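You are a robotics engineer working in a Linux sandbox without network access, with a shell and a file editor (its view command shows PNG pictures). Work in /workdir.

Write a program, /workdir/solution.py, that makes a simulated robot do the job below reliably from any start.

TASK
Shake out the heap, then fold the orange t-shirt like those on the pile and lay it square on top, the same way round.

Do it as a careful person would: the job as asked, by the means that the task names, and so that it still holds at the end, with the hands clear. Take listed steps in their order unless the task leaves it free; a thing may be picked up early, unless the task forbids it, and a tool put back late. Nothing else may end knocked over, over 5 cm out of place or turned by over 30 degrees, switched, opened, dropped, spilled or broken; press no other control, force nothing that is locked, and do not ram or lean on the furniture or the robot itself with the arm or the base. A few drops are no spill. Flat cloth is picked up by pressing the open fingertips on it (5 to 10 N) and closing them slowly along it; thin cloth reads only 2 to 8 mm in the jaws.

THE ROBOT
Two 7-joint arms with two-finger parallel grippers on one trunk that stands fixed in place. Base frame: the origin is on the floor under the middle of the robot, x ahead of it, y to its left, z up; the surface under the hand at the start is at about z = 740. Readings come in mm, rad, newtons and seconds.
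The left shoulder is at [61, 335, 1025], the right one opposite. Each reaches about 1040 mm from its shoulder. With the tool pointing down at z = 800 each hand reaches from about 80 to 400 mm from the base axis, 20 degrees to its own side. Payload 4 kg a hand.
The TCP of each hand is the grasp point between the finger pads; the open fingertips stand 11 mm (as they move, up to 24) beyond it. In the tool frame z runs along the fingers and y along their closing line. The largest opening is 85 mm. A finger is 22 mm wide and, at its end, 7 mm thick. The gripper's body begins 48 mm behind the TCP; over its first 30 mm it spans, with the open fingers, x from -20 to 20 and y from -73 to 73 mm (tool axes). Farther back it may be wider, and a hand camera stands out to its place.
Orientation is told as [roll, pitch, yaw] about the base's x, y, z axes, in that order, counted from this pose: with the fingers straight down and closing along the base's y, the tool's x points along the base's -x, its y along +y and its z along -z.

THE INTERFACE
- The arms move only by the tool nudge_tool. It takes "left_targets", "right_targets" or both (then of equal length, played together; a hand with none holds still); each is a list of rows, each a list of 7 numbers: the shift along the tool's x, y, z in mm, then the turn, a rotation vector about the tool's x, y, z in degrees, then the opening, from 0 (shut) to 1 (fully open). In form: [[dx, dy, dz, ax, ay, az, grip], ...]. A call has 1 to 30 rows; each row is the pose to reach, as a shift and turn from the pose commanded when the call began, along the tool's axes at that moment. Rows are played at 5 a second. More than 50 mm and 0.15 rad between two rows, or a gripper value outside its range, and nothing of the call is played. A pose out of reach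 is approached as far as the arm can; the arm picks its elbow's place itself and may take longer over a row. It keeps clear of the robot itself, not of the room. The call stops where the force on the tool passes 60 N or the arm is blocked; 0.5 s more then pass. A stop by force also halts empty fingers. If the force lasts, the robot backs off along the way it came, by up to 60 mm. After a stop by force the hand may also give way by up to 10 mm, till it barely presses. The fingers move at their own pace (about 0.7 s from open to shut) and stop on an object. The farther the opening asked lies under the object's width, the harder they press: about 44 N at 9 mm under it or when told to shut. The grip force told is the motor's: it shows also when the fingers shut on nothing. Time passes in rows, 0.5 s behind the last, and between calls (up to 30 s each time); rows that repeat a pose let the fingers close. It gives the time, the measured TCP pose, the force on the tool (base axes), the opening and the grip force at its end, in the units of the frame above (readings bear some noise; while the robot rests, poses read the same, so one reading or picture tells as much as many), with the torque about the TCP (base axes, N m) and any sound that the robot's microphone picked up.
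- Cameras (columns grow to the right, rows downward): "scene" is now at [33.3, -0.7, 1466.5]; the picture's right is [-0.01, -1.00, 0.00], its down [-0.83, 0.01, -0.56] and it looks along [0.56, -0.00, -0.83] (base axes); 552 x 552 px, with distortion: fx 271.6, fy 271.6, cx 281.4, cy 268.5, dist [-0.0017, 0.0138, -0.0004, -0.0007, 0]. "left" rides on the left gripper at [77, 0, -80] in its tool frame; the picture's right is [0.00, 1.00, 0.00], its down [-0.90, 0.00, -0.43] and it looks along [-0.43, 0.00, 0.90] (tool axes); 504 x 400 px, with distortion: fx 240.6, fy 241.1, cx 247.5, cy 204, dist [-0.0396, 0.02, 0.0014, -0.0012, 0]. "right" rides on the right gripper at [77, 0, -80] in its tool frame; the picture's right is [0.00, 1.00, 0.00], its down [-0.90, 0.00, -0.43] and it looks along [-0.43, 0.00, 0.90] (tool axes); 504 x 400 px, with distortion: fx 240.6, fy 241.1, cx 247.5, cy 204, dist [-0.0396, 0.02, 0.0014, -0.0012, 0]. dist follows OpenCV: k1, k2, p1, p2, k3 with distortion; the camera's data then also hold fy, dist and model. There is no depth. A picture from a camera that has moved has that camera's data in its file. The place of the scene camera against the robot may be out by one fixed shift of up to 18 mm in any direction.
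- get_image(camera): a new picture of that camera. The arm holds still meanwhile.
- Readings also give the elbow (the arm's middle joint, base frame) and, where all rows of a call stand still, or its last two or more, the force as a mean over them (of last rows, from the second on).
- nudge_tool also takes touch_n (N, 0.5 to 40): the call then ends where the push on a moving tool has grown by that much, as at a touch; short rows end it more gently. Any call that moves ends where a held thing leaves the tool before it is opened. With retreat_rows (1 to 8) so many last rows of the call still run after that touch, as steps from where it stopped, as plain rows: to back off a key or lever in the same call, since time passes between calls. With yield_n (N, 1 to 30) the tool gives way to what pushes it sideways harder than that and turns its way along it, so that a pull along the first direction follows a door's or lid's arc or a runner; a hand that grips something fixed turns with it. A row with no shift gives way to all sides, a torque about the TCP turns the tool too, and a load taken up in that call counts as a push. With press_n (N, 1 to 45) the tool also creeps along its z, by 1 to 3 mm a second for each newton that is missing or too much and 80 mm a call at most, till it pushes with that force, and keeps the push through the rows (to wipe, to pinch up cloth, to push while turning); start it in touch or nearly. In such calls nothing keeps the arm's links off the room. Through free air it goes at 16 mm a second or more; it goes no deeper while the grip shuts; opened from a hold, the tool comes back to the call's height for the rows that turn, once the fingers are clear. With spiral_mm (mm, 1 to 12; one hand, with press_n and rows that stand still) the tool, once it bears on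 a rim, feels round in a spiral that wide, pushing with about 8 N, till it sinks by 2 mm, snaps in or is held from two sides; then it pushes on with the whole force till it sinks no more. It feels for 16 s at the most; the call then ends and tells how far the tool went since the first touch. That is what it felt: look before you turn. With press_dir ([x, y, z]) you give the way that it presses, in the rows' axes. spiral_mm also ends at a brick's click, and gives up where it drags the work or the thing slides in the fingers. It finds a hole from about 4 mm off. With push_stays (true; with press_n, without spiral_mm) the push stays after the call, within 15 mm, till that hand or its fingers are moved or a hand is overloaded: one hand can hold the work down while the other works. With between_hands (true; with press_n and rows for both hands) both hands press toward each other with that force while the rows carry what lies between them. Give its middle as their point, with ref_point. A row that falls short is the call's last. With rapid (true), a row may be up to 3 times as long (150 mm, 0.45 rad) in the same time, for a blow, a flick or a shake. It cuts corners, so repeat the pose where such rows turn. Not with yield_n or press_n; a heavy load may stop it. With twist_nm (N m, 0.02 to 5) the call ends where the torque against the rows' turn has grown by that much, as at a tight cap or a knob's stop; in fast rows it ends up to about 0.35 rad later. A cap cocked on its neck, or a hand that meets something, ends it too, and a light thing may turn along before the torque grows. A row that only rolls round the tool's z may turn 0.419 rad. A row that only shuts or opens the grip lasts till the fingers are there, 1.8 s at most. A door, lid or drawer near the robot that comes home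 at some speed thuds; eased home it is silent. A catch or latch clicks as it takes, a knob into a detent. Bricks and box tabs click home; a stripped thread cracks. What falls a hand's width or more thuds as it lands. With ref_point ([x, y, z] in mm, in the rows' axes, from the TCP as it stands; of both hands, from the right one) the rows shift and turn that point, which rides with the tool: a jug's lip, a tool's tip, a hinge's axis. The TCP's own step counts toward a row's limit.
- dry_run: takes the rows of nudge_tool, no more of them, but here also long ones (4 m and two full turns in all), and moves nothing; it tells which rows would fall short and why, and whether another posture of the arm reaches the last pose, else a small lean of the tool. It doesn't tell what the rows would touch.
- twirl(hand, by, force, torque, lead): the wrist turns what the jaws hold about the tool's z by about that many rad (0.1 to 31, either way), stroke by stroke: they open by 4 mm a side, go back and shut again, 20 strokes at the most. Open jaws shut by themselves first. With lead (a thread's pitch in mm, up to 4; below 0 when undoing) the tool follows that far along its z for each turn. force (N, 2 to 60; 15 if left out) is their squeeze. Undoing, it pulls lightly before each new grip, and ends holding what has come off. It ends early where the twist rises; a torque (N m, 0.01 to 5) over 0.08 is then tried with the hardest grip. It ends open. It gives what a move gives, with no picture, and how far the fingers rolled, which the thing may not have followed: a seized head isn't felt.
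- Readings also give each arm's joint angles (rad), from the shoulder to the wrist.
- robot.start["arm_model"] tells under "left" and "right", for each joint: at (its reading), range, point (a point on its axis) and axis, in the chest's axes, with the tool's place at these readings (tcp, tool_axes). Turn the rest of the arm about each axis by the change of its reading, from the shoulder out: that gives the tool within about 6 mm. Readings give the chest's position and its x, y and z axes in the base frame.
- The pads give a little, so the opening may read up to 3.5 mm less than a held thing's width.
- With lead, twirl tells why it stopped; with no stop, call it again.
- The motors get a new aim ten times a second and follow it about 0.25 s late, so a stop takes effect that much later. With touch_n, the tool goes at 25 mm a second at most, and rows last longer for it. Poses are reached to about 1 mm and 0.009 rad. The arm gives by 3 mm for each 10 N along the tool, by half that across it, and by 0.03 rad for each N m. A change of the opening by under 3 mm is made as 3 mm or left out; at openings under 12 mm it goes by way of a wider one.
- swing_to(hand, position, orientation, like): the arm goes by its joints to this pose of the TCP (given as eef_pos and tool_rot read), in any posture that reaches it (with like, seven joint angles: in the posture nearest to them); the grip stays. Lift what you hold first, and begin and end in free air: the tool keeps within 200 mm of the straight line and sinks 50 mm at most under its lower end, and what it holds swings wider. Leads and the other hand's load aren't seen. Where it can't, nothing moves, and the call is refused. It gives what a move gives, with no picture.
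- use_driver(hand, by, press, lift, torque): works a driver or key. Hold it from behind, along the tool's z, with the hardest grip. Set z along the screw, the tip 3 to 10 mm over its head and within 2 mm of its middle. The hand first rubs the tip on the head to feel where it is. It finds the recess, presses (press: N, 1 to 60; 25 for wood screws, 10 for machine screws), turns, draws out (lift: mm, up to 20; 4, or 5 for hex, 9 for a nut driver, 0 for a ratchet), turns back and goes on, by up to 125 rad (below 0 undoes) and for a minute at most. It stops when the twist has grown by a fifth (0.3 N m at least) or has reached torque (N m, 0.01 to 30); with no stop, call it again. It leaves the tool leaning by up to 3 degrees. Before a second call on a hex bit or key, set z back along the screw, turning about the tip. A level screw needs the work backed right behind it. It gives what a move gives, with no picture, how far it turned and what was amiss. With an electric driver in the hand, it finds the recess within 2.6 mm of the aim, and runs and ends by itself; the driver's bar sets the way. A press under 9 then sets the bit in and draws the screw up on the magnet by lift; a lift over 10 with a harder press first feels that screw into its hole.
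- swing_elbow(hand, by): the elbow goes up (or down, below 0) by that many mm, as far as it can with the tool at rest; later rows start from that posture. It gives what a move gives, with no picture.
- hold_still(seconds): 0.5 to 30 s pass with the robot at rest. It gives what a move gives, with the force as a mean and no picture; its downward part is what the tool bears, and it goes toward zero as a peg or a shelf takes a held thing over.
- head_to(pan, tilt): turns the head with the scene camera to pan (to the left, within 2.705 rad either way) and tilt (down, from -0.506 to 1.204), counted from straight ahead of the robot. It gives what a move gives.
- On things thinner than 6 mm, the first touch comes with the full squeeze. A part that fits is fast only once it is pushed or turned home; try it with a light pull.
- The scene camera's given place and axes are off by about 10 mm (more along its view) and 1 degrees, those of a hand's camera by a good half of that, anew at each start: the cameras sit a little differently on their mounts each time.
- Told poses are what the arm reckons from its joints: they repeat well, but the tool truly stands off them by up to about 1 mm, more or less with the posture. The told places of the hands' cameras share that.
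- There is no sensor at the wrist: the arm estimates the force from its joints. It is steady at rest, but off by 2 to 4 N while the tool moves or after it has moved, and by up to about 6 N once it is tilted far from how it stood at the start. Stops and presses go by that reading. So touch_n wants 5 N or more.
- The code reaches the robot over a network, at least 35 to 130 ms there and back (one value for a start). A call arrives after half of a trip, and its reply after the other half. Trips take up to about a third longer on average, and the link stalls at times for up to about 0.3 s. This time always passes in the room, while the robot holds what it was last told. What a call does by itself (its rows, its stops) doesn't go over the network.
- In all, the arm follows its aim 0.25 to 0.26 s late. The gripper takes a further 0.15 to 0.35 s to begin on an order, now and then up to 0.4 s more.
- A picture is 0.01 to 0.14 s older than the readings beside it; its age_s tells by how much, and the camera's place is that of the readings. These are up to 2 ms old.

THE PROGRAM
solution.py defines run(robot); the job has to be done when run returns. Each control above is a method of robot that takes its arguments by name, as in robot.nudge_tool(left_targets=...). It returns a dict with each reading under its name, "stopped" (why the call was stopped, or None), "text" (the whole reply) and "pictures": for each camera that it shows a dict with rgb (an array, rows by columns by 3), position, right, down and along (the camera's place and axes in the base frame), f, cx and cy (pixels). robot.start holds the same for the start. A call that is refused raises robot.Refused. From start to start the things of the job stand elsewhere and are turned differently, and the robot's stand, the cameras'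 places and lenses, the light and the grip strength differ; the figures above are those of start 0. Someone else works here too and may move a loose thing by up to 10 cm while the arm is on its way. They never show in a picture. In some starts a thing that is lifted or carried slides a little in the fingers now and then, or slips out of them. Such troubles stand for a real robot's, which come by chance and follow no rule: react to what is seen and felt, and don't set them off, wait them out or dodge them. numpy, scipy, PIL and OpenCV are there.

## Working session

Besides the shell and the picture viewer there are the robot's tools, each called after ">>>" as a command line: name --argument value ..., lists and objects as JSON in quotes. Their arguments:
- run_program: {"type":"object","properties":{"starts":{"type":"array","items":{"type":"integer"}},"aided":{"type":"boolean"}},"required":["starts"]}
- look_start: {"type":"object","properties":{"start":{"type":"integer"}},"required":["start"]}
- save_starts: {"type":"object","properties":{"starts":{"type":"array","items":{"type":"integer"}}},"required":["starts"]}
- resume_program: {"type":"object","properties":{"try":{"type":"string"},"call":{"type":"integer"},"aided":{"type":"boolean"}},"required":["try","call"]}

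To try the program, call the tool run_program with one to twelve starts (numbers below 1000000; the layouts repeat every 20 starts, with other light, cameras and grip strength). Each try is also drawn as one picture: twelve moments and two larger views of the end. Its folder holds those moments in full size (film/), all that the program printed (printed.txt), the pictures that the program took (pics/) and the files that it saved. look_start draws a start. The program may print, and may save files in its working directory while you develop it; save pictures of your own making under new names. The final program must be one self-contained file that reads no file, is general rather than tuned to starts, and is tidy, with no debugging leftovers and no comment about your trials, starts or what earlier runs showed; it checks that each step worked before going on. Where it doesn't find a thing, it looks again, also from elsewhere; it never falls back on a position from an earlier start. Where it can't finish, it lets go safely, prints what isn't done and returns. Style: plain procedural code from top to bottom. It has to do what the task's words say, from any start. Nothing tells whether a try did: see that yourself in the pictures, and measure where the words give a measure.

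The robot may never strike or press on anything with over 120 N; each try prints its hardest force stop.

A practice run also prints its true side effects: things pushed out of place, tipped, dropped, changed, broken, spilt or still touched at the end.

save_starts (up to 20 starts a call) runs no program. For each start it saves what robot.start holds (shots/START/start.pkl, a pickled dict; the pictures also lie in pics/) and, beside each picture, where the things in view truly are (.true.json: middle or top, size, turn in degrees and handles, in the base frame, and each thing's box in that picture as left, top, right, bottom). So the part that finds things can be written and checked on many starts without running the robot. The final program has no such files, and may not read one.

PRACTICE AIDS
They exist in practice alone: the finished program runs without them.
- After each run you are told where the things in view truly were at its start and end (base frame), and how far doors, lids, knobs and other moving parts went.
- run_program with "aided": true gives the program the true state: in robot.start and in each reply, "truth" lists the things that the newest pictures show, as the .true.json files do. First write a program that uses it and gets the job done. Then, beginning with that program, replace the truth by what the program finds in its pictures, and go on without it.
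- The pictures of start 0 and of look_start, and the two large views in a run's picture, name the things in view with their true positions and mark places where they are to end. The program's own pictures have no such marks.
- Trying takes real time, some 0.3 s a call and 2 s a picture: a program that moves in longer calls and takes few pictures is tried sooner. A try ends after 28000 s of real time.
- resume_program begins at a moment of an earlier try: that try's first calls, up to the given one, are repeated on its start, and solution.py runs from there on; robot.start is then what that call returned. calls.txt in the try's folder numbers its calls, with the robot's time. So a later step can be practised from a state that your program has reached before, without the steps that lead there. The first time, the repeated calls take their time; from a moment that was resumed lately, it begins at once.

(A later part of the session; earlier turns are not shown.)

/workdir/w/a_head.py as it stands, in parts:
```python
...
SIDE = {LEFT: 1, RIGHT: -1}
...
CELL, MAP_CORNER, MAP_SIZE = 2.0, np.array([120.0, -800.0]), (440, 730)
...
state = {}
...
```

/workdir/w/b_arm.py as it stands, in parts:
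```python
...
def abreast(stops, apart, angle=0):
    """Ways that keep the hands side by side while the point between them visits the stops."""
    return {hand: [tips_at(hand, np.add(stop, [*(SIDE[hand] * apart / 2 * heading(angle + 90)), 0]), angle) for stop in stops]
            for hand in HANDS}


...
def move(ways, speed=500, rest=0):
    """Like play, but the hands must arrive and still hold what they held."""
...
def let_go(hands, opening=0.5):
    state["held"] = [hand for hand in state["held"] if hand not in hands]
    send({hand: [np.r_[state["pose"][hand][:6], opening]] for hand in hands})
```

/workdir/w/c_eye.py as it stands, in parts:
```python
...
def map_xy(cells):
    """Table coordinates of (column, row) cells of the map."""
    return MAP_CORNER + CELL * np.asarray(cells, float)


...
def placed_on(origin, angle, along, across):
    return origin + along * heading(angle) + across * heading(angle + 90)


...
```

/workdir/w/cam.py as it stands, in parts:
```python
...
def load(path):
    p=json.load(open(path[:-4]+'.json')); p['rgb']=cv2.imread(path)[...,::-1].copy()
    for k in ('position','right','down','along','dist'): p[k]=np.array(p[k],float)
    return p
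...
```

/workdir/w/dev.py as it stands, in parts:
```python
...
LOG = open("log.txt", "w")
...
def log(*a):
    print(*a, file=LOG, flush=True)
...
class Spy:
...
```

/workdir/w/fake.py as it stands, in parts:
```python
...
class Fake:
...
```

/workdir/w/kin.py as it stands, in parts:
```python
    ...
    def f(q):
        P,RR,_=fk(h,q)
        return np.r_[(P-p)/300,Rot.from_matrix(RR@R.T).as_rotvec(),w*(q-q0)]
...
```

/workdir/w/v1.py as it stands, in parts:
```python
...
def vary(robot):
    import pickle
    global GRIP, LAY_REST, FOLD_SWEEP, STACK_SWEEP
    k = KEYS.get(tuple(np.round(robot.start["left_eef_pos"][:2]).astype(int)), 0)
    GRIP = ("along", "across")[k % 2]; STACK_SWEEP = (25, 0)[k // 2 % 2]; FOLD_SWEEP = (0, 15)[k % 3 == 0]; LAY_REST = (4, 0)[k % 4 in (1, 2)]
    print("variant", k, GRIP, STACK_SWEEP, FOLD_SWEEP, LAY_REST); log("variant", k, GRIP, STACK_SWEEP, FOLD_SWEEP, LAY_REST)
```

View /workdir/w/tmp/o0.png

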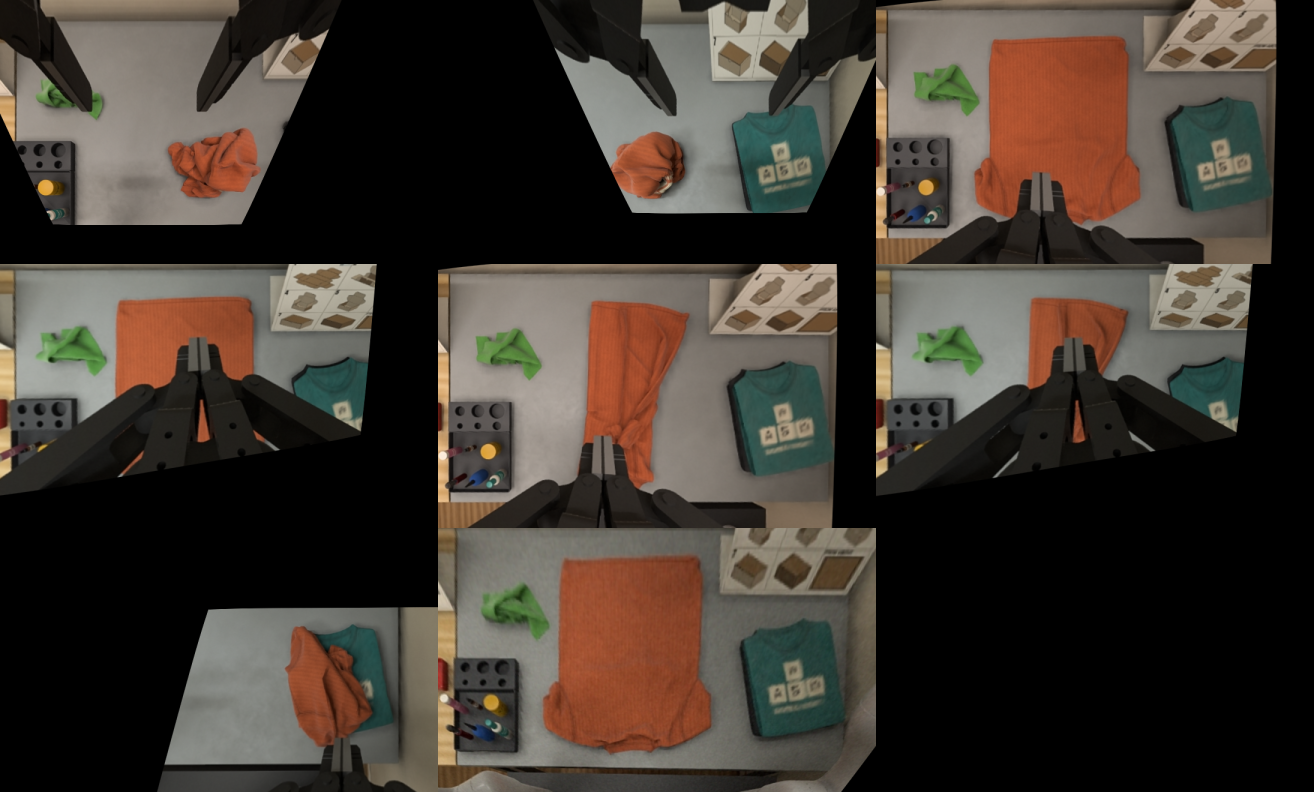

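```bash
cd /workdir/w; cat > tmp/f6.py <<'E'
import sys; sys.path[:0]=['/workdir','/workdir/w']
import fake, solution as S, numpy as np, cv2, traceback
k=int(sys.argv[1])
r=fake.Fake(k); S.vary(r); S.TIME_CAP=1e9
spy=S.Spy(r)
def poly(p,ang=0,o=(0,0)):
    p=np.array(p,float); p=np.array([S.placed_on(np.array(o,float),ang,a,b) for a,b in p])
    m=np.zeros(S.MAP_SIZE[::-1],np.uint8); cv2.fillPoly(m,[np.int32((p-S.MAP_CORNER)/2)],1)
    return S.map_xy(np.argwhere(m)[:,::-1])
import json
T=[t for t in json.load(open(f'/workdir/shots/{k}/pics/000_scene.true.json')) if 'teal' in t['name']][0] if False else None
pc,pa=eval(sys.argv[2])
pile=poly([(186,143),(186,-143),(-186,-143),(-186,143)],pa,pc)
Q=[]
def cot(views,colour=None,level=0,agreement=0):
    if colour is S.teal: return pile,True
    return Q.pop(0),False
S.cloth_on_table=cot
S.calibrate=lambda v: np.zeros((1,3))
AIR=[]
S.cloth_in_air=lambda x: AIR.pop(0)
def step(name,f,*a):
    S.log('=====',name)
    try: return f(*a)
    except Exception as e: S.log('EXC',traceback.format_exc()[-700:])
step('wake',S.wake_up,spy); lane=S.state['lane']
Q.append(poly([(100,100),(100,-100),(-100,-120),(-100,100)],0,(445,-30)))
v=step('survey',S.survey); step('heap',S.take_heap,v)
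for i in range(2):
    AIR.append((np.array([[0,1540-700.],[0,1500]]),False))
    h=S.state['held'][0]; side=-S.SIDE[h]
    Q.append(poly([(50,100),(50,-100),(-50,-120),(-50,100)],0,(480,lane+side*40)))
    step('lowest',S.take_lowest,h)
    AIR.append((np.array([[0,1000.],[0,1400]]),False))
    step('hold_up',S.hold_up)
    if i==0: S.let_go(S.state['held'][:1],0.6)
Q.append(poly([(50,100),(50,-100),(-50,-120),(-50,100)],0,(620,100)))
step('apex',S.take_apex,'left',420,100)
AIR.append((np.array([[0,1000.],[0,1400]]),False))
step('hold_up',S.hold_up)
S.move(S.abreast([[660,0,1410]],660))
step('towards',S.lay_towards,560,20)
step('survey',S.survey)
step('hem',S.take_hem,(8,[np.array([700.,lane+230]),np.array([760.,lane-230])]))
AIR.append((np.array([[0,1000.],[0,1400]]),False))
step('hold_up',S.hold_up)
S.move(S.abreast([[660,0,1410]],420))
step('turn',S.turn_round)
step('survey',S.survey)
step('hem',S.take_hem,(-90,[np.array([720.,lane-180]),np.array([260.,lane-180])]))
AIR.append((np.array([[0,1000.],[0,1400]]),False))
step('hold_up',S.hold_up)
S.move(S.abreast([[660,0,1410]],420))
step('away',S.lay_away)
step('survey',S.survey)
L=[(0,230),(-420,235),(-430,290),(-560,285),(-625,100)]
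Rr=[(a,-b) for a,b in L[::-1]]
o=(890,lane)
flat=poly(L+Rr,0,o)
Q.append(poly([(0,140),(-610,140),(-625,100)]+Rr,0,o)); Q.append(poly([(0,140),(-610,140),(-625,100),(-625,-100),(-610,-140),(0,-140)],0,o))
p=step('sides',S.fold_sides,flat,(np.array(o,float),0))
step('stack',S.stack,p)
Q.append(pile)
step('faults',S.faults)
S.LOG.close()
E
cd tmp; python3 f6.py 0 "(470,-405),15"; cut -c1-260 log.txt | grep -v "^  [<>]"
```

```text
variant 0 along 25 15 4
overhang [-0.   0.   0.2  0.2] fill 1.00 printed False
variant 0 along 25 15 4
===== wake
#1 [0|0] wake_up |l [449, 102, 1050, 0, 0, -180] F[0, 0, 0] o85.0 g0 |r [415, -198, 1098, 0, 0, 180] F[0, 0, 0] o85.0 g0
#2 [7|0] wake_up |l [430, 400, 1220, 1, 0, 0] F[0, 0, 0] o85.0 g0 |r [415, -198, 1098, 0, 0, 180] F[0, 0, 0] o85.0 g0
#3 [14|0] wake_up |l [430, 400, 1220, 1, 0, 0] F[0, 0, 0] o85.0 g0 |r [430, -300, 1220, 1, 0, 360] F[0, 0, 0] o85.0 g0
#4 [15.9|0] wake_up |l [420, 400, 1220, 1, 0, 0] F[0, 0, 0] o3.2 g0 |r [420, 100, 1220, 8, 10, 0] F[0, 0, 0] o3.2 g0 rows 6
#5 [15.9|0] wake_up shot left
#6 [15.9|0] wake_up shot right
#7 [18.0|0] wake_up |l [420, -120, 1220, 9, -12, 0] F[0, 0, 0] o3.2 g0 |r [420, -420, 1220, 1, 0, 0] F[0, 0, 0] o3.2 g0 rows 7
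#8 [18.0|0] wake_up shot left
#9 [18.0|0] wake_up shot right
#10 [20.5|0] wake_up |l [420, 470, 1220, 1, 0, -90] F[0, 0, 0] o3.2 g0 |r [420, -470, 1220, 1, 0, 90] F[0, 0, 0] o3.2 g0 rows 9
#11 [20.5|0] wake_up shot left
#12 [20.5|0] wake_up shot right
#13 [20.5|0] wake_up shot scene
===== survey
#14 [23.4|0] survey |l [480, 230, 1280, 25, 0, 0] F[0, 0, 0] o3.2 g0 |r [480, -70, 1280, 25, 0, 0] F[0, 0, 0] o3.2 g0 rows 11
#15 [23.4|0] survey shot left
#16 [23.4|0] survey shot right
#17 [23.4|0] survey shot scene
===== heap
#18 [24.7|0] take_heap |l [430, 380, 1150, 0, 0, 0] F[0, 0, 0] o3.2 g0 rows 3
#19 [27.0|0] pinch<take_heap |r [362, -130, 776, 0, 0, 34] F[0, 0, 0] o51.0 g0 rows 8
#20 [29.1|0] pinch<take_heap |r [362, -130, 776, 0, 0, 34] F[0, 0, 0] o3.2 g0 rows 7
===== lowest
#21 [31.6|0] take_lowest |l [430, 470, 1150, 0, 0, 0] F[0, 0, 0] o42.5 g0 |r [473, 148, 1558, 47, 56, 0] F[0, 0, 0] o3.2 g0 rows 9
#22 [34.5|1] shake<take_lowest |r [473, 148, 1558, 47, 57, 0] F[0, 0, 0] o3.2 g0 rows 11
#23 [37.0|1] take_lowest |l [420, 210, 1200, 8, 0, 0] F[0, 0, 0] o3.2 g0 |r [480, -180, 1204, 0, 0, 0] F[0, 0, 0] o3.2 g0 rows 9
#24 [37.0|1] take_end<take_lowest shot left
#25 [39.1|1] pinch<take_end |l [443, 207, 774, 0, 0, 0] F[0, 0, 0] o42.5 g0 rows 7
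#26 [41.2|1] pinch<take_end |l [443, 207, 774, 0, 0, 0] F[0, 0, 0] o3.2 g0 rows 7
===== hold_up
#27 [43.5|1] hold_up |l [650, 286, 1435, 47, -4, 0] F[0, 0, 0] o3.2 g0 |r [650, -286, 1435, 47, 4, 0] F[0, 0, 0] o3.2 g0 rows 8
#28 [45.4|1] hold_up |l [650, 393, 1435, 47, 5, 0] F[0, 0, 0] o3.2 g0 |r [650, -393, 1435, 47, -5, 0] F[0, 0, 0] o3.2 g0 rows 6
#29 [46.3|1] hold_up |l [650, 389, 1435, 47, 4, 0] F[0, 0, 0] o3.2 g0 |r [650, -389, 1435, 47, -4, 0] F[0, 0, 0] o3.2 g0 rows 1
#30 [49.2|1] shake<hold_up |l [650, 389, 1435, 50, 5, 0] F[0, 0, 0] o3.2 g0 |r [650, -389, 1435, 50, -5, 0] F[0, 0, 0] o3.2 g0 rows 11
 [  0.  10.]], False) span 782
#31 [50.1|1] let_go |r [650, -389, 1435, 50, -5, 0] F[0, 0, 0] o51.0 g0 rows 1
===== lowest
#32 [52.8|1] take_lowest |l [470, 7, 1561, 49, -41, 0] F[0, 0, 0] o3.2 g0 |r [430, -310, 1150, 0, 0, 0] F[0, 0, 0] o42.5 g0 rows 10
#33 [55.7|1] shake<take_lowest |l [470, 7, 1561, 51, -42, 0] F[0, 0, 0] o3.2 g0 rows 11
#34 [58.2|1] take_lowest |l [480, 340, 1204, 0, 0, 0] F[0, 0, 0] o3.2 g0 |r [420, -50, 1200, 8, 0, 0] F[0, 0, 0] o3.2 g0 rows 9
#35 [58.2|1] take_end<take_lowest shot right
#36 [60.3|1] pinch<take_end |r [442, -65, 774, 0, 0, 0] F[0, 0, 0] o42.5 g0 rows 7
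#37 [62.4|1] pinch<take_end |r [442, -65, 774, 0, 0, 0] F[0, 0, 0] o3.2 g0 rows 7
===== hold_up
#38 [64.7|1] hold_up |l [650, 292, 1435, 47, -3, 0] F[0, 0, 0] o3.2 g0 |r [650, -292, 1435, 47, 3, 0] F[0, 0, 0] o3.2 g0 rows 8
#39 [66.6|1] hold_up |l [650, 393, 1435, 47, 5, 0] F[0, 0, 0] o3.2 g0 |r [650, -393, 1435, 47, -5, 0] F[0, 0, 0] o3.2 g0 rows 6
#40 [67.5|1] hold_up |l [650, 389, 1435, 47, 4, 0] F[0, 0, 0] o3.2 g0 |r [650, -389, 1435, 47, -4, 0] F[0, 0, 0] o3.2 g0 rows 1
#41 [70.4|1] shake<hold_up |l [650, 389, 1435, 50, 5, 0] F[0, 0, 0] o3.2 g0 |r [650, -389, 1435, 50, -5, 0] F[0, 0, 0] o3.2 g0 rows 11
 [  0.  10.]], False) span 782
===== apex
#42 [73.3|1] take_apex |l [350, 376, 924, 0, 0, 0] F[0, 0, 0] o3.2 g0 |r [350, -376, 924, 0, 0, 0] F[0, 0, 0] o3.2 g0 rows 11
#43 [74.2|1] let_go<take_apex |l [350, 376, 924, 0, 0, 0] F[0, 0, 0] o51.0 g0 rows 1
#44 [76.3|1] take_apex |l [570, 100, 1200, 10, 0, 0] F[0, 0, 0] o3.2 g0 rows 7
#45 [76.3|1] take_end<take_apex shot left
#46 [78.4|1] pinch<take_end |l [656, 11, 774, 0, 0, 0] F[0, 0, 0] o42.5 g0 rows 7
#47 [80.5|1] pinch<take_end |l [656, 11, 774, 0, 0, 0] F[0, 0, 0] o3.2 g0 rows 7
===== hold_up
#48 [82.8|1] hold_up |l [649, 256, 1435, 48, -7, 0] F[0, 0, 0] o3.2 g0 |r [649, -256, 1435, 48, 7, 0] F[0, 0, 0] o3.2 g0 rows 8
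#49 [84.9|1] hold_up |l [650, 393, 1435, 47, 5, 0] F[0, 0, 0] o3.2 g0 |r [650, -393, 1435, 47, -5, 0] F[0, 0, 0] o3.2 g0 rows 7
#50 [85.8|1] hold_up |l [650, 389, 1435, 47, 4, 0] F[0, 0, 0] o3.2 g0 |r [650, -389, 1435, 47, -4, 0] F[0, 0, 0] o3.2 g0 rows 1
#51 [88.7|2] shake<hold_up |l [650, 389, 1435, 50, 5, 0] F[0, 0, 0] o3.2 g0 |r [650, -389, 1435, 50, -5, 0] F[0, 0, 0] o3.2 g0 rows 11
 [  0.  10.]], False) span 782
#52 [89.6|2]  |l [650, 330, 1435, 47, 0, 0] F[0, 0, 0] o3.2 g0 |r [650, -330, 1435, 47, 0, 0] F[0, 0, 0] o3.2 g0 rows 1
===== towards
#53 [93.9|2] lay_towards |l [290, 315, 834, 0, 0, 0] F[0, 0, 0] o3.2 g0 |r [290, -205, 834, 0, 0, 0] F[0, 0, 0] o3.2 g0 rows 18
#54 [94.8|2] let_go<lay_towards |l [290, 315, 834, 0, 0, 0] F[0, 0, 0] o42.5 g0 |r [290, -205, 834, 0, 0, 0] F[0, 0, 0] o42.5 g0 rows 1
===== survey
#55 [96.9|2] survey |l [480, 230, 1280, 25, 0, 0] F[0, 0, 0] o3.2 g0 |r [480, -70, 1280, 25, 0, 0] F[0, 0, 0] o3.2 g0 rows 7
#56 [96.9|2] survey shot left
#57 [96.9|2] survey shot right
#58 [96.9|2] survey shot scene
===== hem
#59 [99.2|2] pinch<take_hem |l [683, 287, 772, 0, 0, 7] F[0, 0, 0] o42.5 g0 |r [738, -133, 772, 1, 0, 7] F[0, 0, 0] o42.5 g0 rows 8
#60 [101.3|2] pinch<take_hem |l [683, 287, 772, 0, 0, 7] F[0, 0, 0] o3.2 g0 |r [738, -133, 772, 1, 0, 7] F[0, 0, 0] o3.2 g0 rows 7
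===== hold_up
#61 [103.6|2] hold_up |l [650, 212, 1435, 47, -10, 0] F[0, 0, 0] o3.2 g0 |r [650, -212, 1435, 47, 10, 0] F[0, 0, 0] o3.2 g0 rows 8
#62 [105.9|2] hold_up |l [650, 371, 1435, 47, 3, 0] F[0, 0, 0] o3.2 g0 |r [650, -371, 1435, 47, -3, 0] F[0, 0, 0] o3.2 g0 rows 8
#63 [106.8|2] hold_up |l [650, 368, 1435, 47, 3, 0] F[0, 0, 0] o3.2 g0 |r [650, -368, 1435, 47, -3, 0] F[0, 0, 0] o3.2 g0 rows 1
#64 [109.7|2] shake<hold_up |l [650, 368, 1435, 50, 3, 0] F[0, 0, 0] o3.2 g0 |r [650, -368, 1435, 50, -3, 0] F[0, 0, 0] o3.2 g0 rows 11
 [  0.  10.]], False) span 738
#65 [110.8|2]  |l [650, 214, 1435, 47, -10, 0] F[0, 0, 0] o3.2 g0 |r [650, -214, 1435, 47, 10, 0] F[0, 0, 0] o3.2 g0 rows 2
===== turn
#66 [114.3|2] turn_round |l [271, 108, 1412, 20, -20, 90] F[0, 0, 0] o3.2 g0 |r [679, 106, 1405, 53, 37, 90] F[0, 0, 0] o3.2 g0 rows 14
#67 [118.4|2] turn_round |l [280, -80, 778, 0, 0, 90] F[0, 0, 0] o3.2 g0 |r [700, -80, 778, 0, 0, 90] F[0, 0, 0] o3.2 g0 rows 17
      !! ["gap (-26, 'upper', 'head')"] J [1.49, 0.8, 0.64, 1.8, -0.66, 0.77, -2.07] [0.13, 1.33, -0.99, 0.69, 0.97, 1.42, 0.87]
#68 [119.3|2] let_go<turn_round |l [280, -80, 778, 0, 0, 90] F[0, 0, 0] o34.0 g0 |r [700, -80, 778, 0, 0, 90] F[0, 0, 0] o34.0 g0 rows 1
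      !! ["gap (-26, 'upper', 'head')"] J [1.49, 0.8, 0.64, 1.8, -0.66, 0.77, -2.07] [0.13, 1.33, -0.99, 0.69, 0.97, 1.42, 0.87]
===== survey
#69 [122.4|2] survey |l [480, 230, 1280, 25, 0, 0] F[0, 0, 0] o3.2 g0 |r [480, -70, 1280, 25, 0, 0] F[0, 0, 0] o3.2 g0 rows 12
      !! ["gap (-30, 'upper', 'head')"] J [1.31, 0.02, 1.02, 1.19, 0.11, 1.53, -0.27] [0.21, 0.35, -0.94, 0.89, 0.68, 1.76, -0.87]
#70 [122.4|2] survey shot left
#71 [122.4|2] survey shot right
#72 [122.4|2] survey shot scene
===== hem
#73 [125.5|2] pinch<take_hem |l [700, -83, 774, 0, -20, -90] F[0, 0, 0] o42.5 g0 |r [280, -80, 772, 0, 0, -90] F[0, 0, 0] o42.5 g0 rows 12
#74 [127.6|2] pinch<take_hem |l [700, -83, 774, 0, -20, -90] F[0, 0, 0] o3.2 g0 |r [280, -80, 772, 0, 0, -90] F[0, 0, 0] o3.2 g0 rows 7
===== hold_up
#75 [130.5|3] hold_up |l [649, 210, 1435, 48, -10, 0] F[0, 0, 0] o3.2 g0 |r [649, -210, 1435, 48, 10, 0] F[0, 0, 0] o3.2 g0 rows 11
#76 [132.8|3] hold_up |l [650, 370, 1435, 47, 3, 0] F[0, 0, 0] o3.2 g0 |r [650, -370, 1435, 47, -3, 0] F[0, 0, 0] o3.2 g0 rows 8
#77 [133.7|3] hold_up |l [650, 366, 1435, 47, 2, 0] F[0, 0, 0] o3.2 g0 |r [650, -366, 1435, 47, -2, 0] F[0, 0, 0] o3.2 g0 rows 1
#78 [136.6|3] shake<hold_up |l [650, 366, 1435, 50, 3, 0] F[0, 0, 0] o3.2 g0 |r [650, -366, 1435, 50, -3, 0] F[0, 0, 0] o3.2 g0 rows 11
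 [  0.  10.]], False) span 734
#79 [137.7|3]  |l [650, 214, 1435, 47, -10, 0] F[0, 0, 0] o3.2 g0 |r [650, -214, 1435, 47, 10, 0] F[0, 0, 0] o3.2 g0 rows 2
===== away
#80 [140.4|3] lay_away |l [268, 280, 1414, 32, -5, 1] F[0, 0, 0] o3.2 g0 |r [262, -140, 1417, 21, 22, 0] F[0, 0, 0] o3.2 g0 rows 10
      !! ['left short row 5 by 19 [ 2.5  0.4  3.   1.  -0.4  2.   0.2]', 'left short row 6 by 19 [ 2.5  0.4  3.   1.  -0.4  2.   0.2]', 'left short row 7 by 19 [ 2.5  0.4  3.   1.  -0.4  2.   0.2]', 'left short row 8 by 19 [ 2.5  0.4  3.   1.  -0.4  2.   0.2]'
#81 [145.3|3] lay_away |l [887, 304, 782, 26, -1, 0] F[0, 0, 0] o3.2 g0 |r [897, -133, 779, 30, 7, 0] F[0, 0, 0] o3.2 g0 rows 21
      !! ['left short row 0 by 6 [ 2.3  0.4  3.   1.1 -0.5  2.   0.4]'] J [2.95, -1.29, 2.48, 0.71, 0.77, 0.84, -0.3] [-2.75, -1.36, -2.28, 0.6, -1.05, 0.87, 0.15]
#82 [146.2|3] let_go<lay_away |l [887, 304, 782, 26, -1, 0] F[0, 0, 0] o34.0 g0 |r [897, -133, 779, 30, 7, 0] F[0, 0, 0] o34.0 g0 rows 1
===== survey
#83 [148.5|3] survey |l [480, 230, 1280, 25, 0, 0] F[0, 0, 0] o3.2 g0 |r [480, -70, 1280, 25, 0, 0] F[0, 0, 0] o3.2 g0 rows 8
#84 [148.5|3] survey shot left
#85 [148.5|3] survey shot right
#86 [148.5|3] survey shot scene
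===== sides
#87 [151.2|3] fold_side |l [868, 295, 943, 21, 0, 0] F[0, 0, 0] o42.5 g0 |r [340, 200, 948, 0, 26, 90] F[0, 0, 0] o42.5 g0 rows 10
      !! ["gap (22, 'upper', 'head')"] J [3.05, -1.28, 1.74, 0.26, 1.39, 1.46, -0.18] [-1.83, -0.61, -2.49, 1.56, -0.88, 0.91, 1.27]
#88 [152.9|3] pinch<fold_side |l [874, 294, 775, 20, 0, 0] F[0, 0, 0] o42.5 g0 |r [340, 350, 778, 0, 26, 90] F[0, 0, 0] o42.5 g0 rows 5
      !! ["gap (-7, 'upper', 'cam')"] J [2.94, -1.48, 1.79, 0.56, 1.45, 1.21, -0.37] [-1.85, -1.08, -2.62, 1.17, -1.03, 0.78, 1.15]
#89 [155.6|3] pinch<fold_side |l [874, 272, 775, 20, 0, 0] F[0, 0, 0] o3.2 g0 |r [340, 350, 778, 0, 26, 90] F[0, 0, 0] o3.2 g0 rows 10
      !! ["gap (10, 'upper', 'head')"] J [2.97, -1.48, 1.8, 0.54, 1.45, 1.21, -0.39] [-1.85, -1.08, -2.62, 1.17, -1.03, 0.78, 1.15]
#90 [158.5|3] fold_side |l [876, 191, 785, 24, -1, 0] F[0, 0, 0] o3.2 g0 |r [336, 111, 795, 0, 26, 90] F[0, 0, 0] o3.2 g0 rows 11
      !! ["gap (2, 'upper', 'cam')"] J [3.05, -1.46, 1.83, 0.63, 1.5, 1.14, -0.57] [-2.09, -0.71, -2.74, 1.97, -1.36, 0.59, 1.99]
#91 [159.4|3] let_go<fold_side |l [876, 191, 785, 24, -1, 0] F[0, 0, 0] o25.5 g0 |r [336, 111, 795, 0, 26, 90] F[0, 0, 0] o25.5 g0 rows 1
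#92 [160.7|3] fold_side |l [876, 177, 875, 27, -2, 0] F[0, 0, 0] o25.5 g0 |r [336, 96, 885, 0, 26, 90] F[0, 0, 0] o25.5 g0 rows 3
#93 [164.0|4] survey |l [480, 230, 1280, 25, 0, 0] F[0, 0, 0] o3.2 g0 |r [480, -70, 1280, 25, 0, 0] F[0, 0, 0] o3.2 g0 rows 13
#94 [164.0|4] survey shot left
#95 [164.0|4] survey shot right
#96 [164.0|4] survey shot scene
#97 [166.7|4] fold_side |l [340, -42, 948, 0, -26, -90] F[0, 0, 0] o42.5 g0 |r [868, -134, 944, 26, 0, 0] F[0, 0, 0] o42.5 g0 rows 10
#98 [168.4|4] pinch<fold_side |l [362, -127, 778, -4, -36, -91] F[0, 0, 0] o42.5 g0 |r [868, -134, 774, 26, 0, 0] F[0, 0, 0] o42.5 g0 rows 5
      !! ['left short row 0 by 12 [ 3.  -1.   1.6  1.9  1.2  0.9 -0.3]', 'left short row 1 by 68 [ 3.  -1.2  1.6  1.9  1.4  0.8 -0.3]', 'left short row 2 by 69 [ 3.  -1.4  1.6  2.   1.6  0.8 -0.3]', 'left short row 3 by 69 [ 3.  -1.5  1.6  2.   1.7  0.9 -0.4]'
#99 [171.1|4] pinch<fold_side |l [362, -127, 778, -4, -36, -91] F[0, 0, 0] o3.2 g0 |r [868, -113, 774, 26, 0, 0] F[0, 0, 0] o3.2 g0 rows 10
      !! ['left short row 0 by 69 [ 3.  -1.6  1.6  2.   1.7  0.9 -0.4]', 'left short row 1 by 69 [ 3.  -1.6  1.6  2.   1.7  0.9 -0.4]', 'left short row 2 by 69 [ 3.  -1.6  1.6  2.   1.7  0.9 -0.4]', 'left short row 3 by 69 [ 3.  -1.6  1.6  2.   1.7  0.9 -0.4]'
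#100 [172.8|4] fold_side |l [340, -74, 796, -1, -28, -90] F[0, 0, 0] o3.2 g0 |r [869, -35, 785, 33, 3, 0] F[0, 0, 0] o3.2 g0 rows 5
      !! ['left short row 0 by 62 [ 3.  -1.4  1.6  2.   1.6  0.9 -0.4]', 'left short row 1 by 43 [ 3.  -1.3  1.6  2.   1.6  0.9 -0.4]', 'left short row 2 by 23 [ 3.  -1.3  1.6  2.   1.5  0.9 -0.4]', 'left short row 3 by 12 [ 3.  -1.3  1.6  2.1  1.6  1.  -0.5]'
#101 [173.7|4] let_go<fold_side |l [340, -74, 796, -1, -28, -90] F[0, 0, 0] o25.5 g0 |r [869, -35, 785, 33, 3, 0] F[0, 0, 0] o25.5 g0 rows 1
      !! ['left short row 0 by 10 [ 3.  -1.4  1.6  2.1  1.6  1.  -0.5]'] J [3.05, -1.4, 1.62, 2.09, 1.65, 1.01, -0.49] [-2.56, -1.36, -2.27, 0.62, -0.84, 0.8, -0.13]
#102 [175.0|4] fold_side |l [336, -68, 885, 0, -26, -90] F[0, 0, 0] o25.5 g0 |r [869, -20, 875, 35, 3, 0] F[0, 0, 0] o25.5 g0 rows 3
#103 [178.3|4] survey |l [480, 230, 1280, 25, 0, 0] F[0, 0, 0] o3.2 g0 |r [480, -70, 1280, 25, 0, 0] F[0, 0, 0] o3.2 g0 rows 13
      !! ["gap (-7, 'cam', 'upper')"] J [2.36, -0.48, 1.17, 1.19, 0.87, 1.82, -0.82] [-1.82, -0.4, -1.88, 0.89, -0.31, 1.66, -0.27]
#104 [178.3|4] survey shot left
#105 [178.3|4] survey shot right
#106 [178.3|4] survey shot scene
===== stack
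#107 [180.2|5] look_at_pile<stack |l [450, 200, 1150, 0, 0, 0] F[0, 0, 0] o3.2 g0 |r [439, -406, 1300, 15, 0, 0] F[0, 0, 0] o3.2 g0 rows 6
#108 [180.2|5] look_at_pile<stack shot right
#109 [182.7|5] take_shoulders<stack |l [284, 222, 946, 0, -10, -90] F[0, 0, 0] o55.2 g0 |r [284, -60, 948, 0, 20, 90] F[0, 0, 0] o55.2 g0 rows 9
#110 [184.2|5] pinch<take_shoulders |l [286, 180, 776, 0, -10, -90] F[0, 0, 0] o55.2 g0 |r [284, -20, 778, 0, 20, 90] F[0, 0, 0] o55.2 g0 rows 4
#111 [186.9|5] pinch<take_shoulders |l [312, 182, 776, 0, -10, -90] F[0, 0, 0] o3.2 g0 |r [312, -20, 778, 0, 20, 90] F[0, 0, 0] o3.2 g0 rows 10
#112 [190.4|5] stack |l [625, 183, 1420, 41, -21, -90] F[0, 0, 0] o3.2 g0 |r [626, -30, 1420, 37, 40, 90] F[0, 0, 0] o3.2 g0 rows 14
  DEV strip hangs
#113 [190.4|5] stack shot scene
#114 [190.4|5] stack shot scene
#115 [194.5|5] stack |l [489, -215, 1392, 30, -66, -76] F[0, 0, 0] o3.2 g0 |r [558, -485, 1418, 30, -29, 105] F[0, 0, 0] o3.2 g0 rows 17
      !! ['left short row 6 by 6 [ 3.  -0.5  1.6  0.8  0.7  1.3  0.5]', 'left short row 7 by 11 [ 3.  -0.5  1.6  0.8  0.7  1.2  0.4]', 'left short row 8 by 18 [ 3.  -0.5  1.6  0.9  0.7  1.1  0.3]', 'left short row 9 by 26 [ 3.  -0.5  1.6  1.   0.7  0.9  0.2]',
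  DEV over pile
#116 [194.5|5] stack shot scene
#117 [194.5|5] stack shot scene
#118 [194.5|5] stack shot scene
#119 [198.8|6] stack |l [263, -396, 1139, 2, -26, -74] F[0, 0, 0] o3.2 g0 |r [307, -559, 1129, 0, -20, 105] F[0, 0, 0] o3.2 g0 rows 18
      !! ['left short row 0 by 72 [ 3.  -0.6  1.6  1.2  0.7  0.6  0. ]', 'left short row 1 by 90 [ 3.  -0.6  1.6  1.2  0.7  0.6  0. ]', 'left short row 2 by 107 [ 3.  -0.6  1.6  1.2  0.7  0.6  0. ]', 'left short row 3 by 113 [ 3.  -0.6  1.6  1.2  0.7  0.6  0. 
  DEV hem laid
#120 [198.8|6] stack shot scene
#121 [198.8|6] stack shot right
#122 [203.1|6] stack |l [581, -285, 847, 2, -22, -52] F[0, 0, 0] o3.2 g0 |r [630, -473, 837, 0, -20, 105] F[0, 0, 0] o3.2 g0 rows 18
      !! ["gap (-32, 'cam', 'cam')"] J [-2.54, -1.48, 1.28, 0.39, -1.52, -1.42, 3.05] [-2.8, -1.01, -2.21, 1.32, -0.48, 1.01, 2.32]
  DEV top laid
#123 [203.1|6] stack shot left
#124 [203.1|6] stack shot right
#125 [203.1|6] stack shot scene
#126 [204.0|6] let_go<stack |l [581, -285, 847, 2, -22, -52] F[0, 0, 0] o25.5 g0 |r [630, -473, 837, 0, -20, 105] F[0, 0, 0] o25.5 g0 rows 1
      !! ["gap (7, 'cam', 'cam')"] J [-2.54, -1.48, 1.28, 0.39, -1.52, -1.42, 3.05] [-2.8, -1.01, -2.21, 1.32, -0.48, 1.01, 2.32]
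  DEV released
#127 [204.0|6] stack shot left
#128 [204.0|6] stack shot right
#129 [205.7|6] stack |l [606, -279, 927, 8, -29, -58] F[0, 0, 0] o25.5 g0 |r [654, -467, 917, 0, -20, 105] F[0, 0, 0] o25.5 g0 rows 5
      !! ["gap (7, 'cam', 'cam')"] J [-2.68, -1.41, 1.28, 0.63, -1.54, -1.35, 3.05] [-2.83, -0.95, -2.18, 1.12, -0.43, 1.24, 2.28]
===== faults
#130 [208.8|7] look_at_pile<faults |l [451, 198, 1150, 0, 1, 0] F[0, 0, 0] o25.5 g0 |r [439, -406, 1300, 15, 0, 0] F[0, 0, 0] o3.2 g0 rows 12
      !! ['left short row 6 by 17 [-3.  -1.2  1.   1.1 -1.7 -2.   2.3]', 'left short row 7 by 43 [-3.  -1.   1.3  0.9 -1.9 -2.   2.3]', "gap (18, 'cam', 'cam')"] J [-3.05, -0.24, 2.87, 1.25, -3.05, -1.66, 2.8] [-2.48, -0.31, -1.53, 0.95, -0.57, 1.97, 0.64]
#131 [208.8|7] look_at_pile<faults shot right
  DEV overhang [-0.   0.   0.2  0.2] fill 1.00 printed False
#132 [211.5|7] faults |l [468, 16, 980, 0, -45, -90] F[0, 0, 0] o3.2 g0 |r [429, -406, 1130, 12, 0, 0] F[0, 0, 0] o3.2 g0 rows 10
      !! ['left short row 0 by 8 [-3.  -0.3  2.8  1.3 -3.  -1.6  2.9]', 'left short row 1 by 15 [-3.  -0.3  2.8  1.3 -3.  -1.5  3. ]', 'left short row 2 by 27 [-3.  -0.3  2.7  1.4 -3.  -1.4  3. ]', 'left short row 3 by 45 [-3.  -0.3  2.6  1.4 -3.  -1.4  3. ]',
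#133 [211.5|7] faults shot left
#134 [211.5|7] faults shot right
#135 [211.5|7] faults shot scene
```

```bash
cd /workdir/runs; cut -c1-330 007_start6/log.txt | head -90; head -30 005_start1/printed.txt | cut -c1-300
```

```text
#1 [None|2] shot<run shot scene own [[674, 365, 759], [719, -94, 742], [256, -251, 755], [279, 397, 761]] neck [358.0, 83.0, 746.0] open 0.72 top 772.0
#2 [111.5|5] pinch<run |l [656, 318, 844, 0, 0, 5] F[1, -1, 0] o42.3 g0 |r [698, -75, 845, 0, 0, 5] F[0, -1, -1] o42.3 g0
#3 [113.3|26] pinch<run |l [656, 318, 773, 0, 0, 5] F[1, 0, 1] o42.3 g0 |r [697, -75, 774, 0, 0, 5] F[0, 0, 0] o42.3 g0
#4 [122.1|214] pinch<run |l [657, 318, 768, 0, 0, 5] F[1, 0, 7] o4.8 g9 |r [698, -72, 766, 0, 1, 5] F[0, 2, 7] o4.5 g6
['left', 'right']
#5 [125.2|282] run<_run_code |l [419, 247, 1435, 35, -9, 0] F[0, -3, -1] o4.5 g8 |r [419, -160, 1433, 32, 16, 0] F[1, 1, -1] o2.8 g40
#6 [127.9|315] lay<run |l [248, 239, 1414, 34, -17, 0] F[0, 0, -2] o4.5 g7 |r [250, -171, 1414, 27, 24, 0] F[1, 1, 0] o2.8 g40
#7 [133.0|412] lay<run |l [844, 236, 770, 17, -2, 0] F[0, -3, 3] o4.5 g8 |r [845, -169, 769, 19, 4, 0] F[-1, 3, 1] o2.8 g40
#8 [135.2|443] lay<run |l [843, 236, 770, 17, -2, 0] F[1, -1, 0] o38.4 g0 |r [845, -170, 768, 19, 4, 0] F[0, 0, 1] o38.9 g0
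#9 [138.3|463] survey<run |l [468, 196, 1274, 25, -8, 0] F[0, 0, 0] o0.0 g32 |r [690, -108, 1273, 34, 11, 0] F[1, 0, 0] o0.0 g32
#10 [None|465] shot<survey shot scene own [[863, 261, 742], [869, -184, 743], [352, -181, 741], [347, 294, 744]] neck [244.0, 36.0, 742.0] open 0.88 top 773.0
#11 [None|466] shot<survey shot left own [[863, 261, 742], [869, -184, 743], [352, -181, 741], [347, 294, 744]] neck [244.0, 36.0, 742.0] open 0.88 top 773.0
#12 [None|467] shot<survey shot right own [[863, 261, 742], [869, -184, 743], [352, -181, 741], [347, 294, 744]] neck [244.0, 36.0, 742.0] open 0.88 top 773.0
#13 [141.7|471] side_fold<run |l [835, 258, 944, 21, -2, 0] F[0, 0, -2] o51.5 g0 |r [379, 134, 944, 0, 25, 90] F[1, -1, 0] o51.2 g0
#14 [143.7|474] pinch<side_fold |l [842, 263, 840, 17, -2, 0] F[2, 1, 0] o51.5 g0 |r [378, 303, 839, 0, 25, 90] F[0, 0, 0] o51.2 g0
#15 [145.7|493] pinch<side_fold |l [842, 264, 770, 14, -2, 0] F[1, 0, -1] o51.5 g0 |r [377, 304, 769, 0, 25, 90] F[1, -1, -1] o51.2 g0
#16 [154.2|643] pinch<side_fold |l [842, 261, 767, 14, -1, 0] F[-2, -1, 8] o3.6 g40 |r [377, 306, 770, 0, 26, 90] F[0, 0, 7] o6.7 g12
['left', 'right']
#17 [None|648] shot<side_fold shot left own [[866, 262, 746], [874, -165, 743], [356, -182, 741], [366, 297, 740]] neck [245.0, 36.0, 742.0] open 0.86 top 771.0
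#18 [None|652] shot<side_fold shot right own [[866, 262, 746], [874, -165, 743], [356, -182, 741], [366, 297, 740]] neck [245.0, 36.0, 742.0] open 0.86 top 771.0
#19 [158.2|734] side_fold<run |l [843, 104, 777, 21, -6, 0] F[0, 1, 0] o3.6 g39 |r [373, 52, 777, 0, 25, 90] F[2, 0, 2] o6.4 g11
#20 [None|737] shot<side_fold shot scene own [[869, 103, 758], [874, -165, 743], [356, -182, 741], [373, 58, 745]] neck [245.0, 36.0, 742.0] open 0.64 top 781.0
#21 [None|740] shot<side_fold shot left own [[870, 103, 758], [874, -165, 743], [356, -182, 741], [373, 58, 745]] neck [245.0, 36.0, 742.0] open 0.64 top 780.0
#22 [160.4|781] side_fold<run |l [843, 105, 776, 21, -6, 0] F[0, 0, -1] o21.6 g0 |r [374, 53, 777, 0, 25, 90] F[2, -1, 1] o21.6 g0
#23 [161.9|810] side_fold<run |l [842, 70, 846, 25, -8, 0] F[1, -1, -1] o21.6 g0 |r [374, 18, 847, 0, 25, 90] F[0, -1, 1] o21.6 g0
#24 [164.2|822] side_fold<run |l [598, 203, 994, 0, 0, 0] F[1, 0, 0] o21.6 g0 |r [501, -152, 994, 0, 0, 0] F[0, 0, 0] o21.6 g0
#25 [None|824] shot<run shot scene own [[860, 65, 754], [874, -165, 743], [356, -182, 741], [378, 52, 752]] neck [245.0, 35.0, 742.0] open 0.64 top 793.0
#26 [167.4|827] side_fold<run |l [378, -60, 943, 0, -25, -90] F[0, 1, 0] o51.2 g0 |r [840, -183, 943, 23, 4, 0] F[1, 0, 0] o50.7 g0
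#27 [168.7|829] pinch<side_fold |l [377, -230, 837, 0, -25, -90] F[0, 2, -2] o51.2 g0 |r [845, -189, 839, 19, 3, 0] F[1, 0, -1] o50.7 g0
#28 [170.6|846] pinch<side_fold |l [377, -230, 768, 0, -25, -90] F[1, 0, 1] o51.2 g0 |r [845, -189, 770, 17, 3, 0] F[1, 1, 0] o51.2 g0
#29 [175.4|937] pinch<side_fold |l [377, -232, 767, 0, -25, -90] F[1, 0, 6] o2.0 g33 |r [846, -187, 768, 17, 3, 0] F[1, 3, 8] o0.0 g32
['left']
#30 [None|942] shot<side_fold shot right own [[866, 51, 754], [876, -189, 752], [358, -184, 741], [380, 53, 752]] neck [245.0, 34.0, 742.0] open 0.64 top 793.0
#31 [None|944] shot<side_fold shot left own [[866, 51, 754], [876, -189, 752], [358, -184, 741], [380, 53, 752]] neck [245.0, 34.0, 742.0] open 0.64 top 793.0
#32 [179.4|1026] side_fold<run |l [374, 20, 778, 0, -25, -90] F[0, 0, 2] o2.0 g33 |r [842, -28, 776, 25, 10, 0] F[1, 0, 0] o0.0 g32
#33 [None|1032] shot<side_fold shot scene own [[862, 46, 753], [833, -181, 761], [370, 10, 749], [379, 56, 747]] neck [244.0, 35.0, 742.0] open 0.49 top 782.0
#34 [None|1039] shot<side_fold shot right own [[862, 46, 754], [833, -181, 761], [370, 10, 749], [379, 56, 747]] neck [244.0, 35.0, 742.0] open 0.49 top 782.0
#35 [180.9|1056] side_fold<run |l [374, 20, 778, 0, -25, -90] F[0, 0, 1] o20.7 g0 |r [842, -28, 776, 25, 10, 0] F[1, 0, 0] o20.7 g0
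#36 [182.3|1091] side_fold<run |l [373, 56, 848, 0, -25, -90] F[-1, 1, -2] o20.7 g0 |r [842, 6, 846, 29, 12, 0] F[1, 0, 0] o20.7 g0
#37 [184.5|1104] side_fold<run |l [500, 151, 996, 0, 0, 0] F[1, 0, -2] o20.7 g0 |r [598, -202, 994, 0, 0, 0] F[0, -1, -1] o20.7 g0
#38 [186.1|1107] survey<run |l [471, 197, 1275, 25, -8, 0] F[1, -1, -1] o0.0 g31 |r [688, -106, 1273, 34, 11, 0] F[2, 1, -2] o0.0 g30
#39 [None|1109] shot<survey shot scene own [[862, 46, 753], [834, -185, 755], [370, 31, 757], [382, 79, 749]] neck [244.0, 60.0, 742.0] open 0.49 top 793.0
#40 [None|1110] shot<survey shot left own [[862, 46, 753], [834, -185, 755], [370, 31, 757], [382, 79, 749]] neck [244.0, 60.0, 742.0] open 0.49 top 793.0
#41 [None|1111] shot<survey shot right own [[862, 46, 753], [834, -185, 755], [370, 31, 757], [382, 79, 749]] neck [244.0, 60.0, 742.0] open 0.49 top 793.0
#42 [189.8|1115] stack<run |l [265, 168, 945, 0, 0, -90] F[1, 0, 0] o59.1 g0 |r [263, -96, 944, 0, 0, -90] F[0, 0, 0] o59.6 g0
#43 [190.8|1116] pinch<stack |l [274, 146, 835, 0, 0, -90] F[2, 1, -1] o59.1 g0 |r [272, -75, 833, 0, 0, -89] F[0, -1, -1] o59.6 g0
#44 [191.8|1130] pinch<stack |l [275, 146, 766, 0, 0, -90] F[1, 0, 2] o59.1 g0 |r [273, -75, 764, 0, 0, -90] F[0, -1, 0] o59.6 g0
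#45 [197.0|1225] pinch<stack |l [277, 145, 768, 1, 0, -90] F[2, -1, 8] o5.3 g40 |r [273, -74, 764, 0, 0, -90] F[-2, -1, 7] o0.0 g32
['left']
#46 [None|1229] shot<stack shot left own [[852, 47, 753], [826, -182, 755], [360, 30, 757], [365, 80, 749]] neck [249.0, 66.0, 742.0] open 0.48 top 792.0
#47 [None|1233] shot<stack shot right own [[852, 47, 753], [826, -182, 755], [360, 30, 757], [365, 80, 749]] neck [249.0, 66.0, 742.0] open 0.48 top 792.0
#48 [202.2|1347] stack<run |l [603, 142, 1440, 46, -15, -90] F[0, -2, -3] o4.8 g40 |r [605, -68, 1442, 46, 22, -90] F[2, 0, 0] o0.0 g32
#49 [None|1351] shot<stack shot scene own [[574, 120, 842], [692, 95, 748], [545, 130, 1028], [665, 141, 1278]] neck [616.0, 138.0, 1389.0] open 0.07 top 1443.0
#50 [205.9|1411] stack<run |l [517, -346, 1428, 35, -72, -78] F[-2, 0, -2] o4.8 g40 |r [565, -572, 1439, 33, -35, -78] F[1, 0, 0] o0.0 g32
#51 [None|1414] shot<stack shot scene own [[502, -363, 856], [601, -448, 782], [477, -335, 1049], [573, -375, 1293]] neck [513.0, -369.0, 1399.0] open 0.08 top 1451.0
#52 [210.3|1495] stack<run |l [262, -416, 1145, 4, -35, -78] F[-1, 1, -1] o4.8 g40 |r [311, -636, 1146, 0, -20, -78] F[0, 1, -2] o0.0 g32
#53 [None|1501] shot<stack shot scene own [[489, -361, 792], [598, -448, 789], [244, -440, 741], [295, -417, 975]] neck [243.0, -434.0, 1092.0] open 0.19 top 1151.0
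#54 [214.8|1605] stack<run |l [621, -339, 824, 13, -36, -78] F[-2, 1, 0] o4.8 g40 |r [676, -559, 826, 0, -20, -78] F[0, -2, 0] o0.0 g32
#55 [None|1608] shot<stack shot scene own [[496, -362, 789], [598, -449, 789], [261, -431, 763], [506, -365, 814]] neck [586.0, -358.0, 803.0] open 0.2 top 856.0
#56 [None|1613] shot<stack shot right own [[496, -362, 789], [598, -449, 789], [261, -431, 763], [506, -365, 814]] neck [586.0, -358.0, 803.0] open 0.2 top 856.0
#57 [None|1618] shot<stack shot left own [[496, -362, 789], [598, -449, 789], [261, -431, 763], [506, -365, 814]] neck [586.0, -358.0, 803.0] open 0.2 top 856.0
#58 [216.4|1647] stack<run |l [621, -339, 823, 13, -36, -78] F[0, 3, -1] o20.7 g0 |r [676, -559, 826, 0, -20, -78] F[0, -1, 0] o20.7 g0
#59 [218.0|1670] stack<run |l [656, -332, 893, 17, -40, -78] F[1, 0, -1] o20.7 g0 |r [710, -551, 896, 0, -20, -78] F[-1, 1, 0] o20.7 g0
#60 [220.8|1675] stack<run |l [447, 1, 1146, 0, 0, 0] F[1, 0, -1] o20.7 g0 |r [423, -487, 1197, 10, 0, 0] F[1, 0, 0] o0.0 g30
#61 [None|1676] shot<stack shot scene own [[496, -362, 789], [598, -448, 789], [258, -431, 761], [504, -365, 815]] neck [579.0, -334.0, 799.0] open 0.21 top 855.0
#62 [None|1677] shot<stack shot right own [[496, -362, 789], [598, -448, 789], [258, -431, 761], [504, -365, 815]] neck [579.0, -334.0, 799.0] open 0.21 top 855.0
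{'open': 0.6, 'n': 6, 'press': 7, 'yaw': 0, 'off': (50, 50)}
    posture [0.07, 0.19, 0.0, 1.48, 0.0, 1.48, 0.36] 0.0 [ 138.3  329.6 1438.5]
#1 [6.9|6] swing  | l [ 450  300 1100    0    0  155] F[0.7, 0.0, 0.0] o85.1 g0 | r [ 490 -236 1062    0    0  360] F[0.3, 0.4, 0.3] o85.1 g0
      J [0.068, 0.188, -0.007, 1.473, 0.0, 1.484, 0.36] [-0.475, 0.552, -1.178, 1.403, 0.51, 1.513, 2.468] E [139.1, 329.9, 1438.1] [247.9, -437.0, 1385.9]
    posture [0.63, 0.61, 0.0, 1.15, -0.0, 1.38, -0.19] 0.0 [ 258.7 -191.6 1369.1]
#2 [15.4|12] swing  | l [ 450  300 1100    0    0  155] F[1.4, -1.2, -0.2] o85.1 g0 | r [ 504   -4 1000    0    0  205] F[0.5, 0.6, 0.0] o85.1 g0
      J [0.068, 0.188, -0.009, 1.473, 0.002, 1.484, 0.36] [0.62, 0.613, -0.019, 1.148, 0.007, 1.379, -0.197] E [139.1, 329.9, 1438.1] [260.1, -194.0, 1369.0]
#3 [16.6|13] head  | l [ 450  300 1100    0    0  155] F[1.5, -1.3, -0.1] o85.1 g0 | r [ 504   -4 1000    0    0  205] F[0.6, 0.7, 0.0] o85.1 g0
      J [0.068, 0.188, -0.009, 1.473, 0.002, 1.484, 0.36] [0.62, 0.613, -0.019, 1.15, 0.007, 1.379, -0.197] E [139.1, 329.9, 1438.1] [260.1, -194.0, 1369.0]
#4 [18.2|22] nudge  | l [ 450  300 1100    0    0  155] F[1.9, -0.3, 1.2] o85.1 g0 | r [504  -4 800   0   0 205] F[-0.9, 1.0, 0.0] o85.1 g1
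      J [0.068, 0.19, -0.007, 1.473, 0.002, 1.484, 0.36] [0.616, 0.826, -0.021, 1.438, 0.016, 0.878, -0.201] E [139.1, 329.9, 1438.1] [315.1, -156.1, 1310.2]
#5 [22.4|80] nudge  | l [ 450  300 1100    0    0  155] F[2.0, -0.3, 1.1] o85.1 g0 | r [504  -4 800   0   0 205] F[0.0, 0.4, 0.8] o5.5 g24
      J [0.068, 0.19, -0.007, 1.473, 0.002, 1.484, 0.36] [0.621, 0.826, -0.017, 1.438, 0.017, 0.878, -0.209] E [139.1, 329.9, 1438.1] [313.9, -154.0, 1309.9]
#6 [25.2|128] nudge  | l [ 450  300 1100    0    0  155] F[2.0, 0.5, 0.2] o85.1 g0 | r [ 480   60 1521   59   27  205] F[1.0, 2.2, -3.1] o5.3 g24
      J [0.068, 0.19, -0.007, 1.473, 0.002, 1.484, 0.36] [1.035, 0.215, 0.028, 0.599, 0.529, 1.309, -0.422] E [139.1, 329.9, 1438.1] [109.9, -256.2, 1435.8]
#7 shot scene
   truth [[570.0, 65.0, 1243.0], [539.0, 95.0, 1366.0], [543.0, 24.0, 1439.0], [519.0, -20.0, 912.0]] neck [543.0, 136.0, 1111.0] open 0.08
#8 [27.6|153] nudge  | l [ 450  300 1100    0    0  155] F[1.2, 1.1, 0.7] o85.1 g0 | r [ 479 -260 1148   14    7  205] F[-0.2, 3.2, -1.7] o5.5 g24
      J [0.068, 0.19, -0.007, 1.473, 0.0, 1.482, 0.36] [0.302, 0.075, 0.229, 1.492, -0.115, 1.332, 0.377] E [139.1, 329.9, 1438.1] [93.2, -324.7, 1443.9]
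#9 shot scene
   truth [[549.0, -274.0, 871.0], [476.0, -228.0, 985.0], [542.0, -272.0, 1023.0], [497.0, -61.0, 753.0]] neck [461.0, -161.0, 761.0] open 0.12
#10 [29.5|172] nudge  | l [490 -68 850   0   0 180] F[-0.7, -0.5, -0.1] o51.3 g0 | r [ 480 -261 1148   14    6  205] F[0.5, -0.9, -0.6] o5.5 g24
      J [0.731, 0.831, -0.028, 1.234, 0.023, 1.082, -0.761] [0.304, 0.077, 0.229, 1.489, -0.112, 1.332, 0.375] E [294.9, 125.9, 1309.0] [94.0, -325.0, 1444.1]
#11 [30.6|181] nudge  | l [489 -68 774   0   0 180] F[0.0, -0.7, 0.8] o51.3 g0 | r [ 480 -260 1148   14    6  205] F[1.3, 0.3, -1.1] o5.5 g23
      J [0.737, 0.93, -0.021, 1.304, 0.024, 0.908, -0.761] [0.304, 0.077, 0.227, 1.489, -0.113, 1.332, 0.375] E [313.0, 108.0, 1276.8] [94.0, -325.0, 1444.1]
#12 [35.2|233] pinch  | l [491 -70 767   0   0 180] F[1.6, -1.3, 7.2] o3.2 g26 | r [ 480 -260 1148   14    6  205] F[1.2, 0.1, -0.9] o5.5 g23
      J [0.735, 0.942, -0.021, 1.3, 0.021, 0.894, -0.763] [0.304, 0.077, 0.227, 1.489, -0.113, 1.332, 0.375] E [315.9, 105.9, 1271.8] [94.0, -325.0, 1444.1]
#13 shot left
   truth [[551.0, -259.0, 871.0], [477.0, -220.0, 987.0], [542.0, -269.0, 1023.0], [494.0, -70.0, 752.0]] neck [465.0, -141.0, 760.0] open 0.12
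#14 [36.9|256] nudge  | l [ 478    2 1194    9   -4  155] F[1.6, -1.1, -1.6] o3.2 g26 | r [ 479 -250 1200    9    4  205] F[0.7, 1.1, -0.4] o5.5 g24
```

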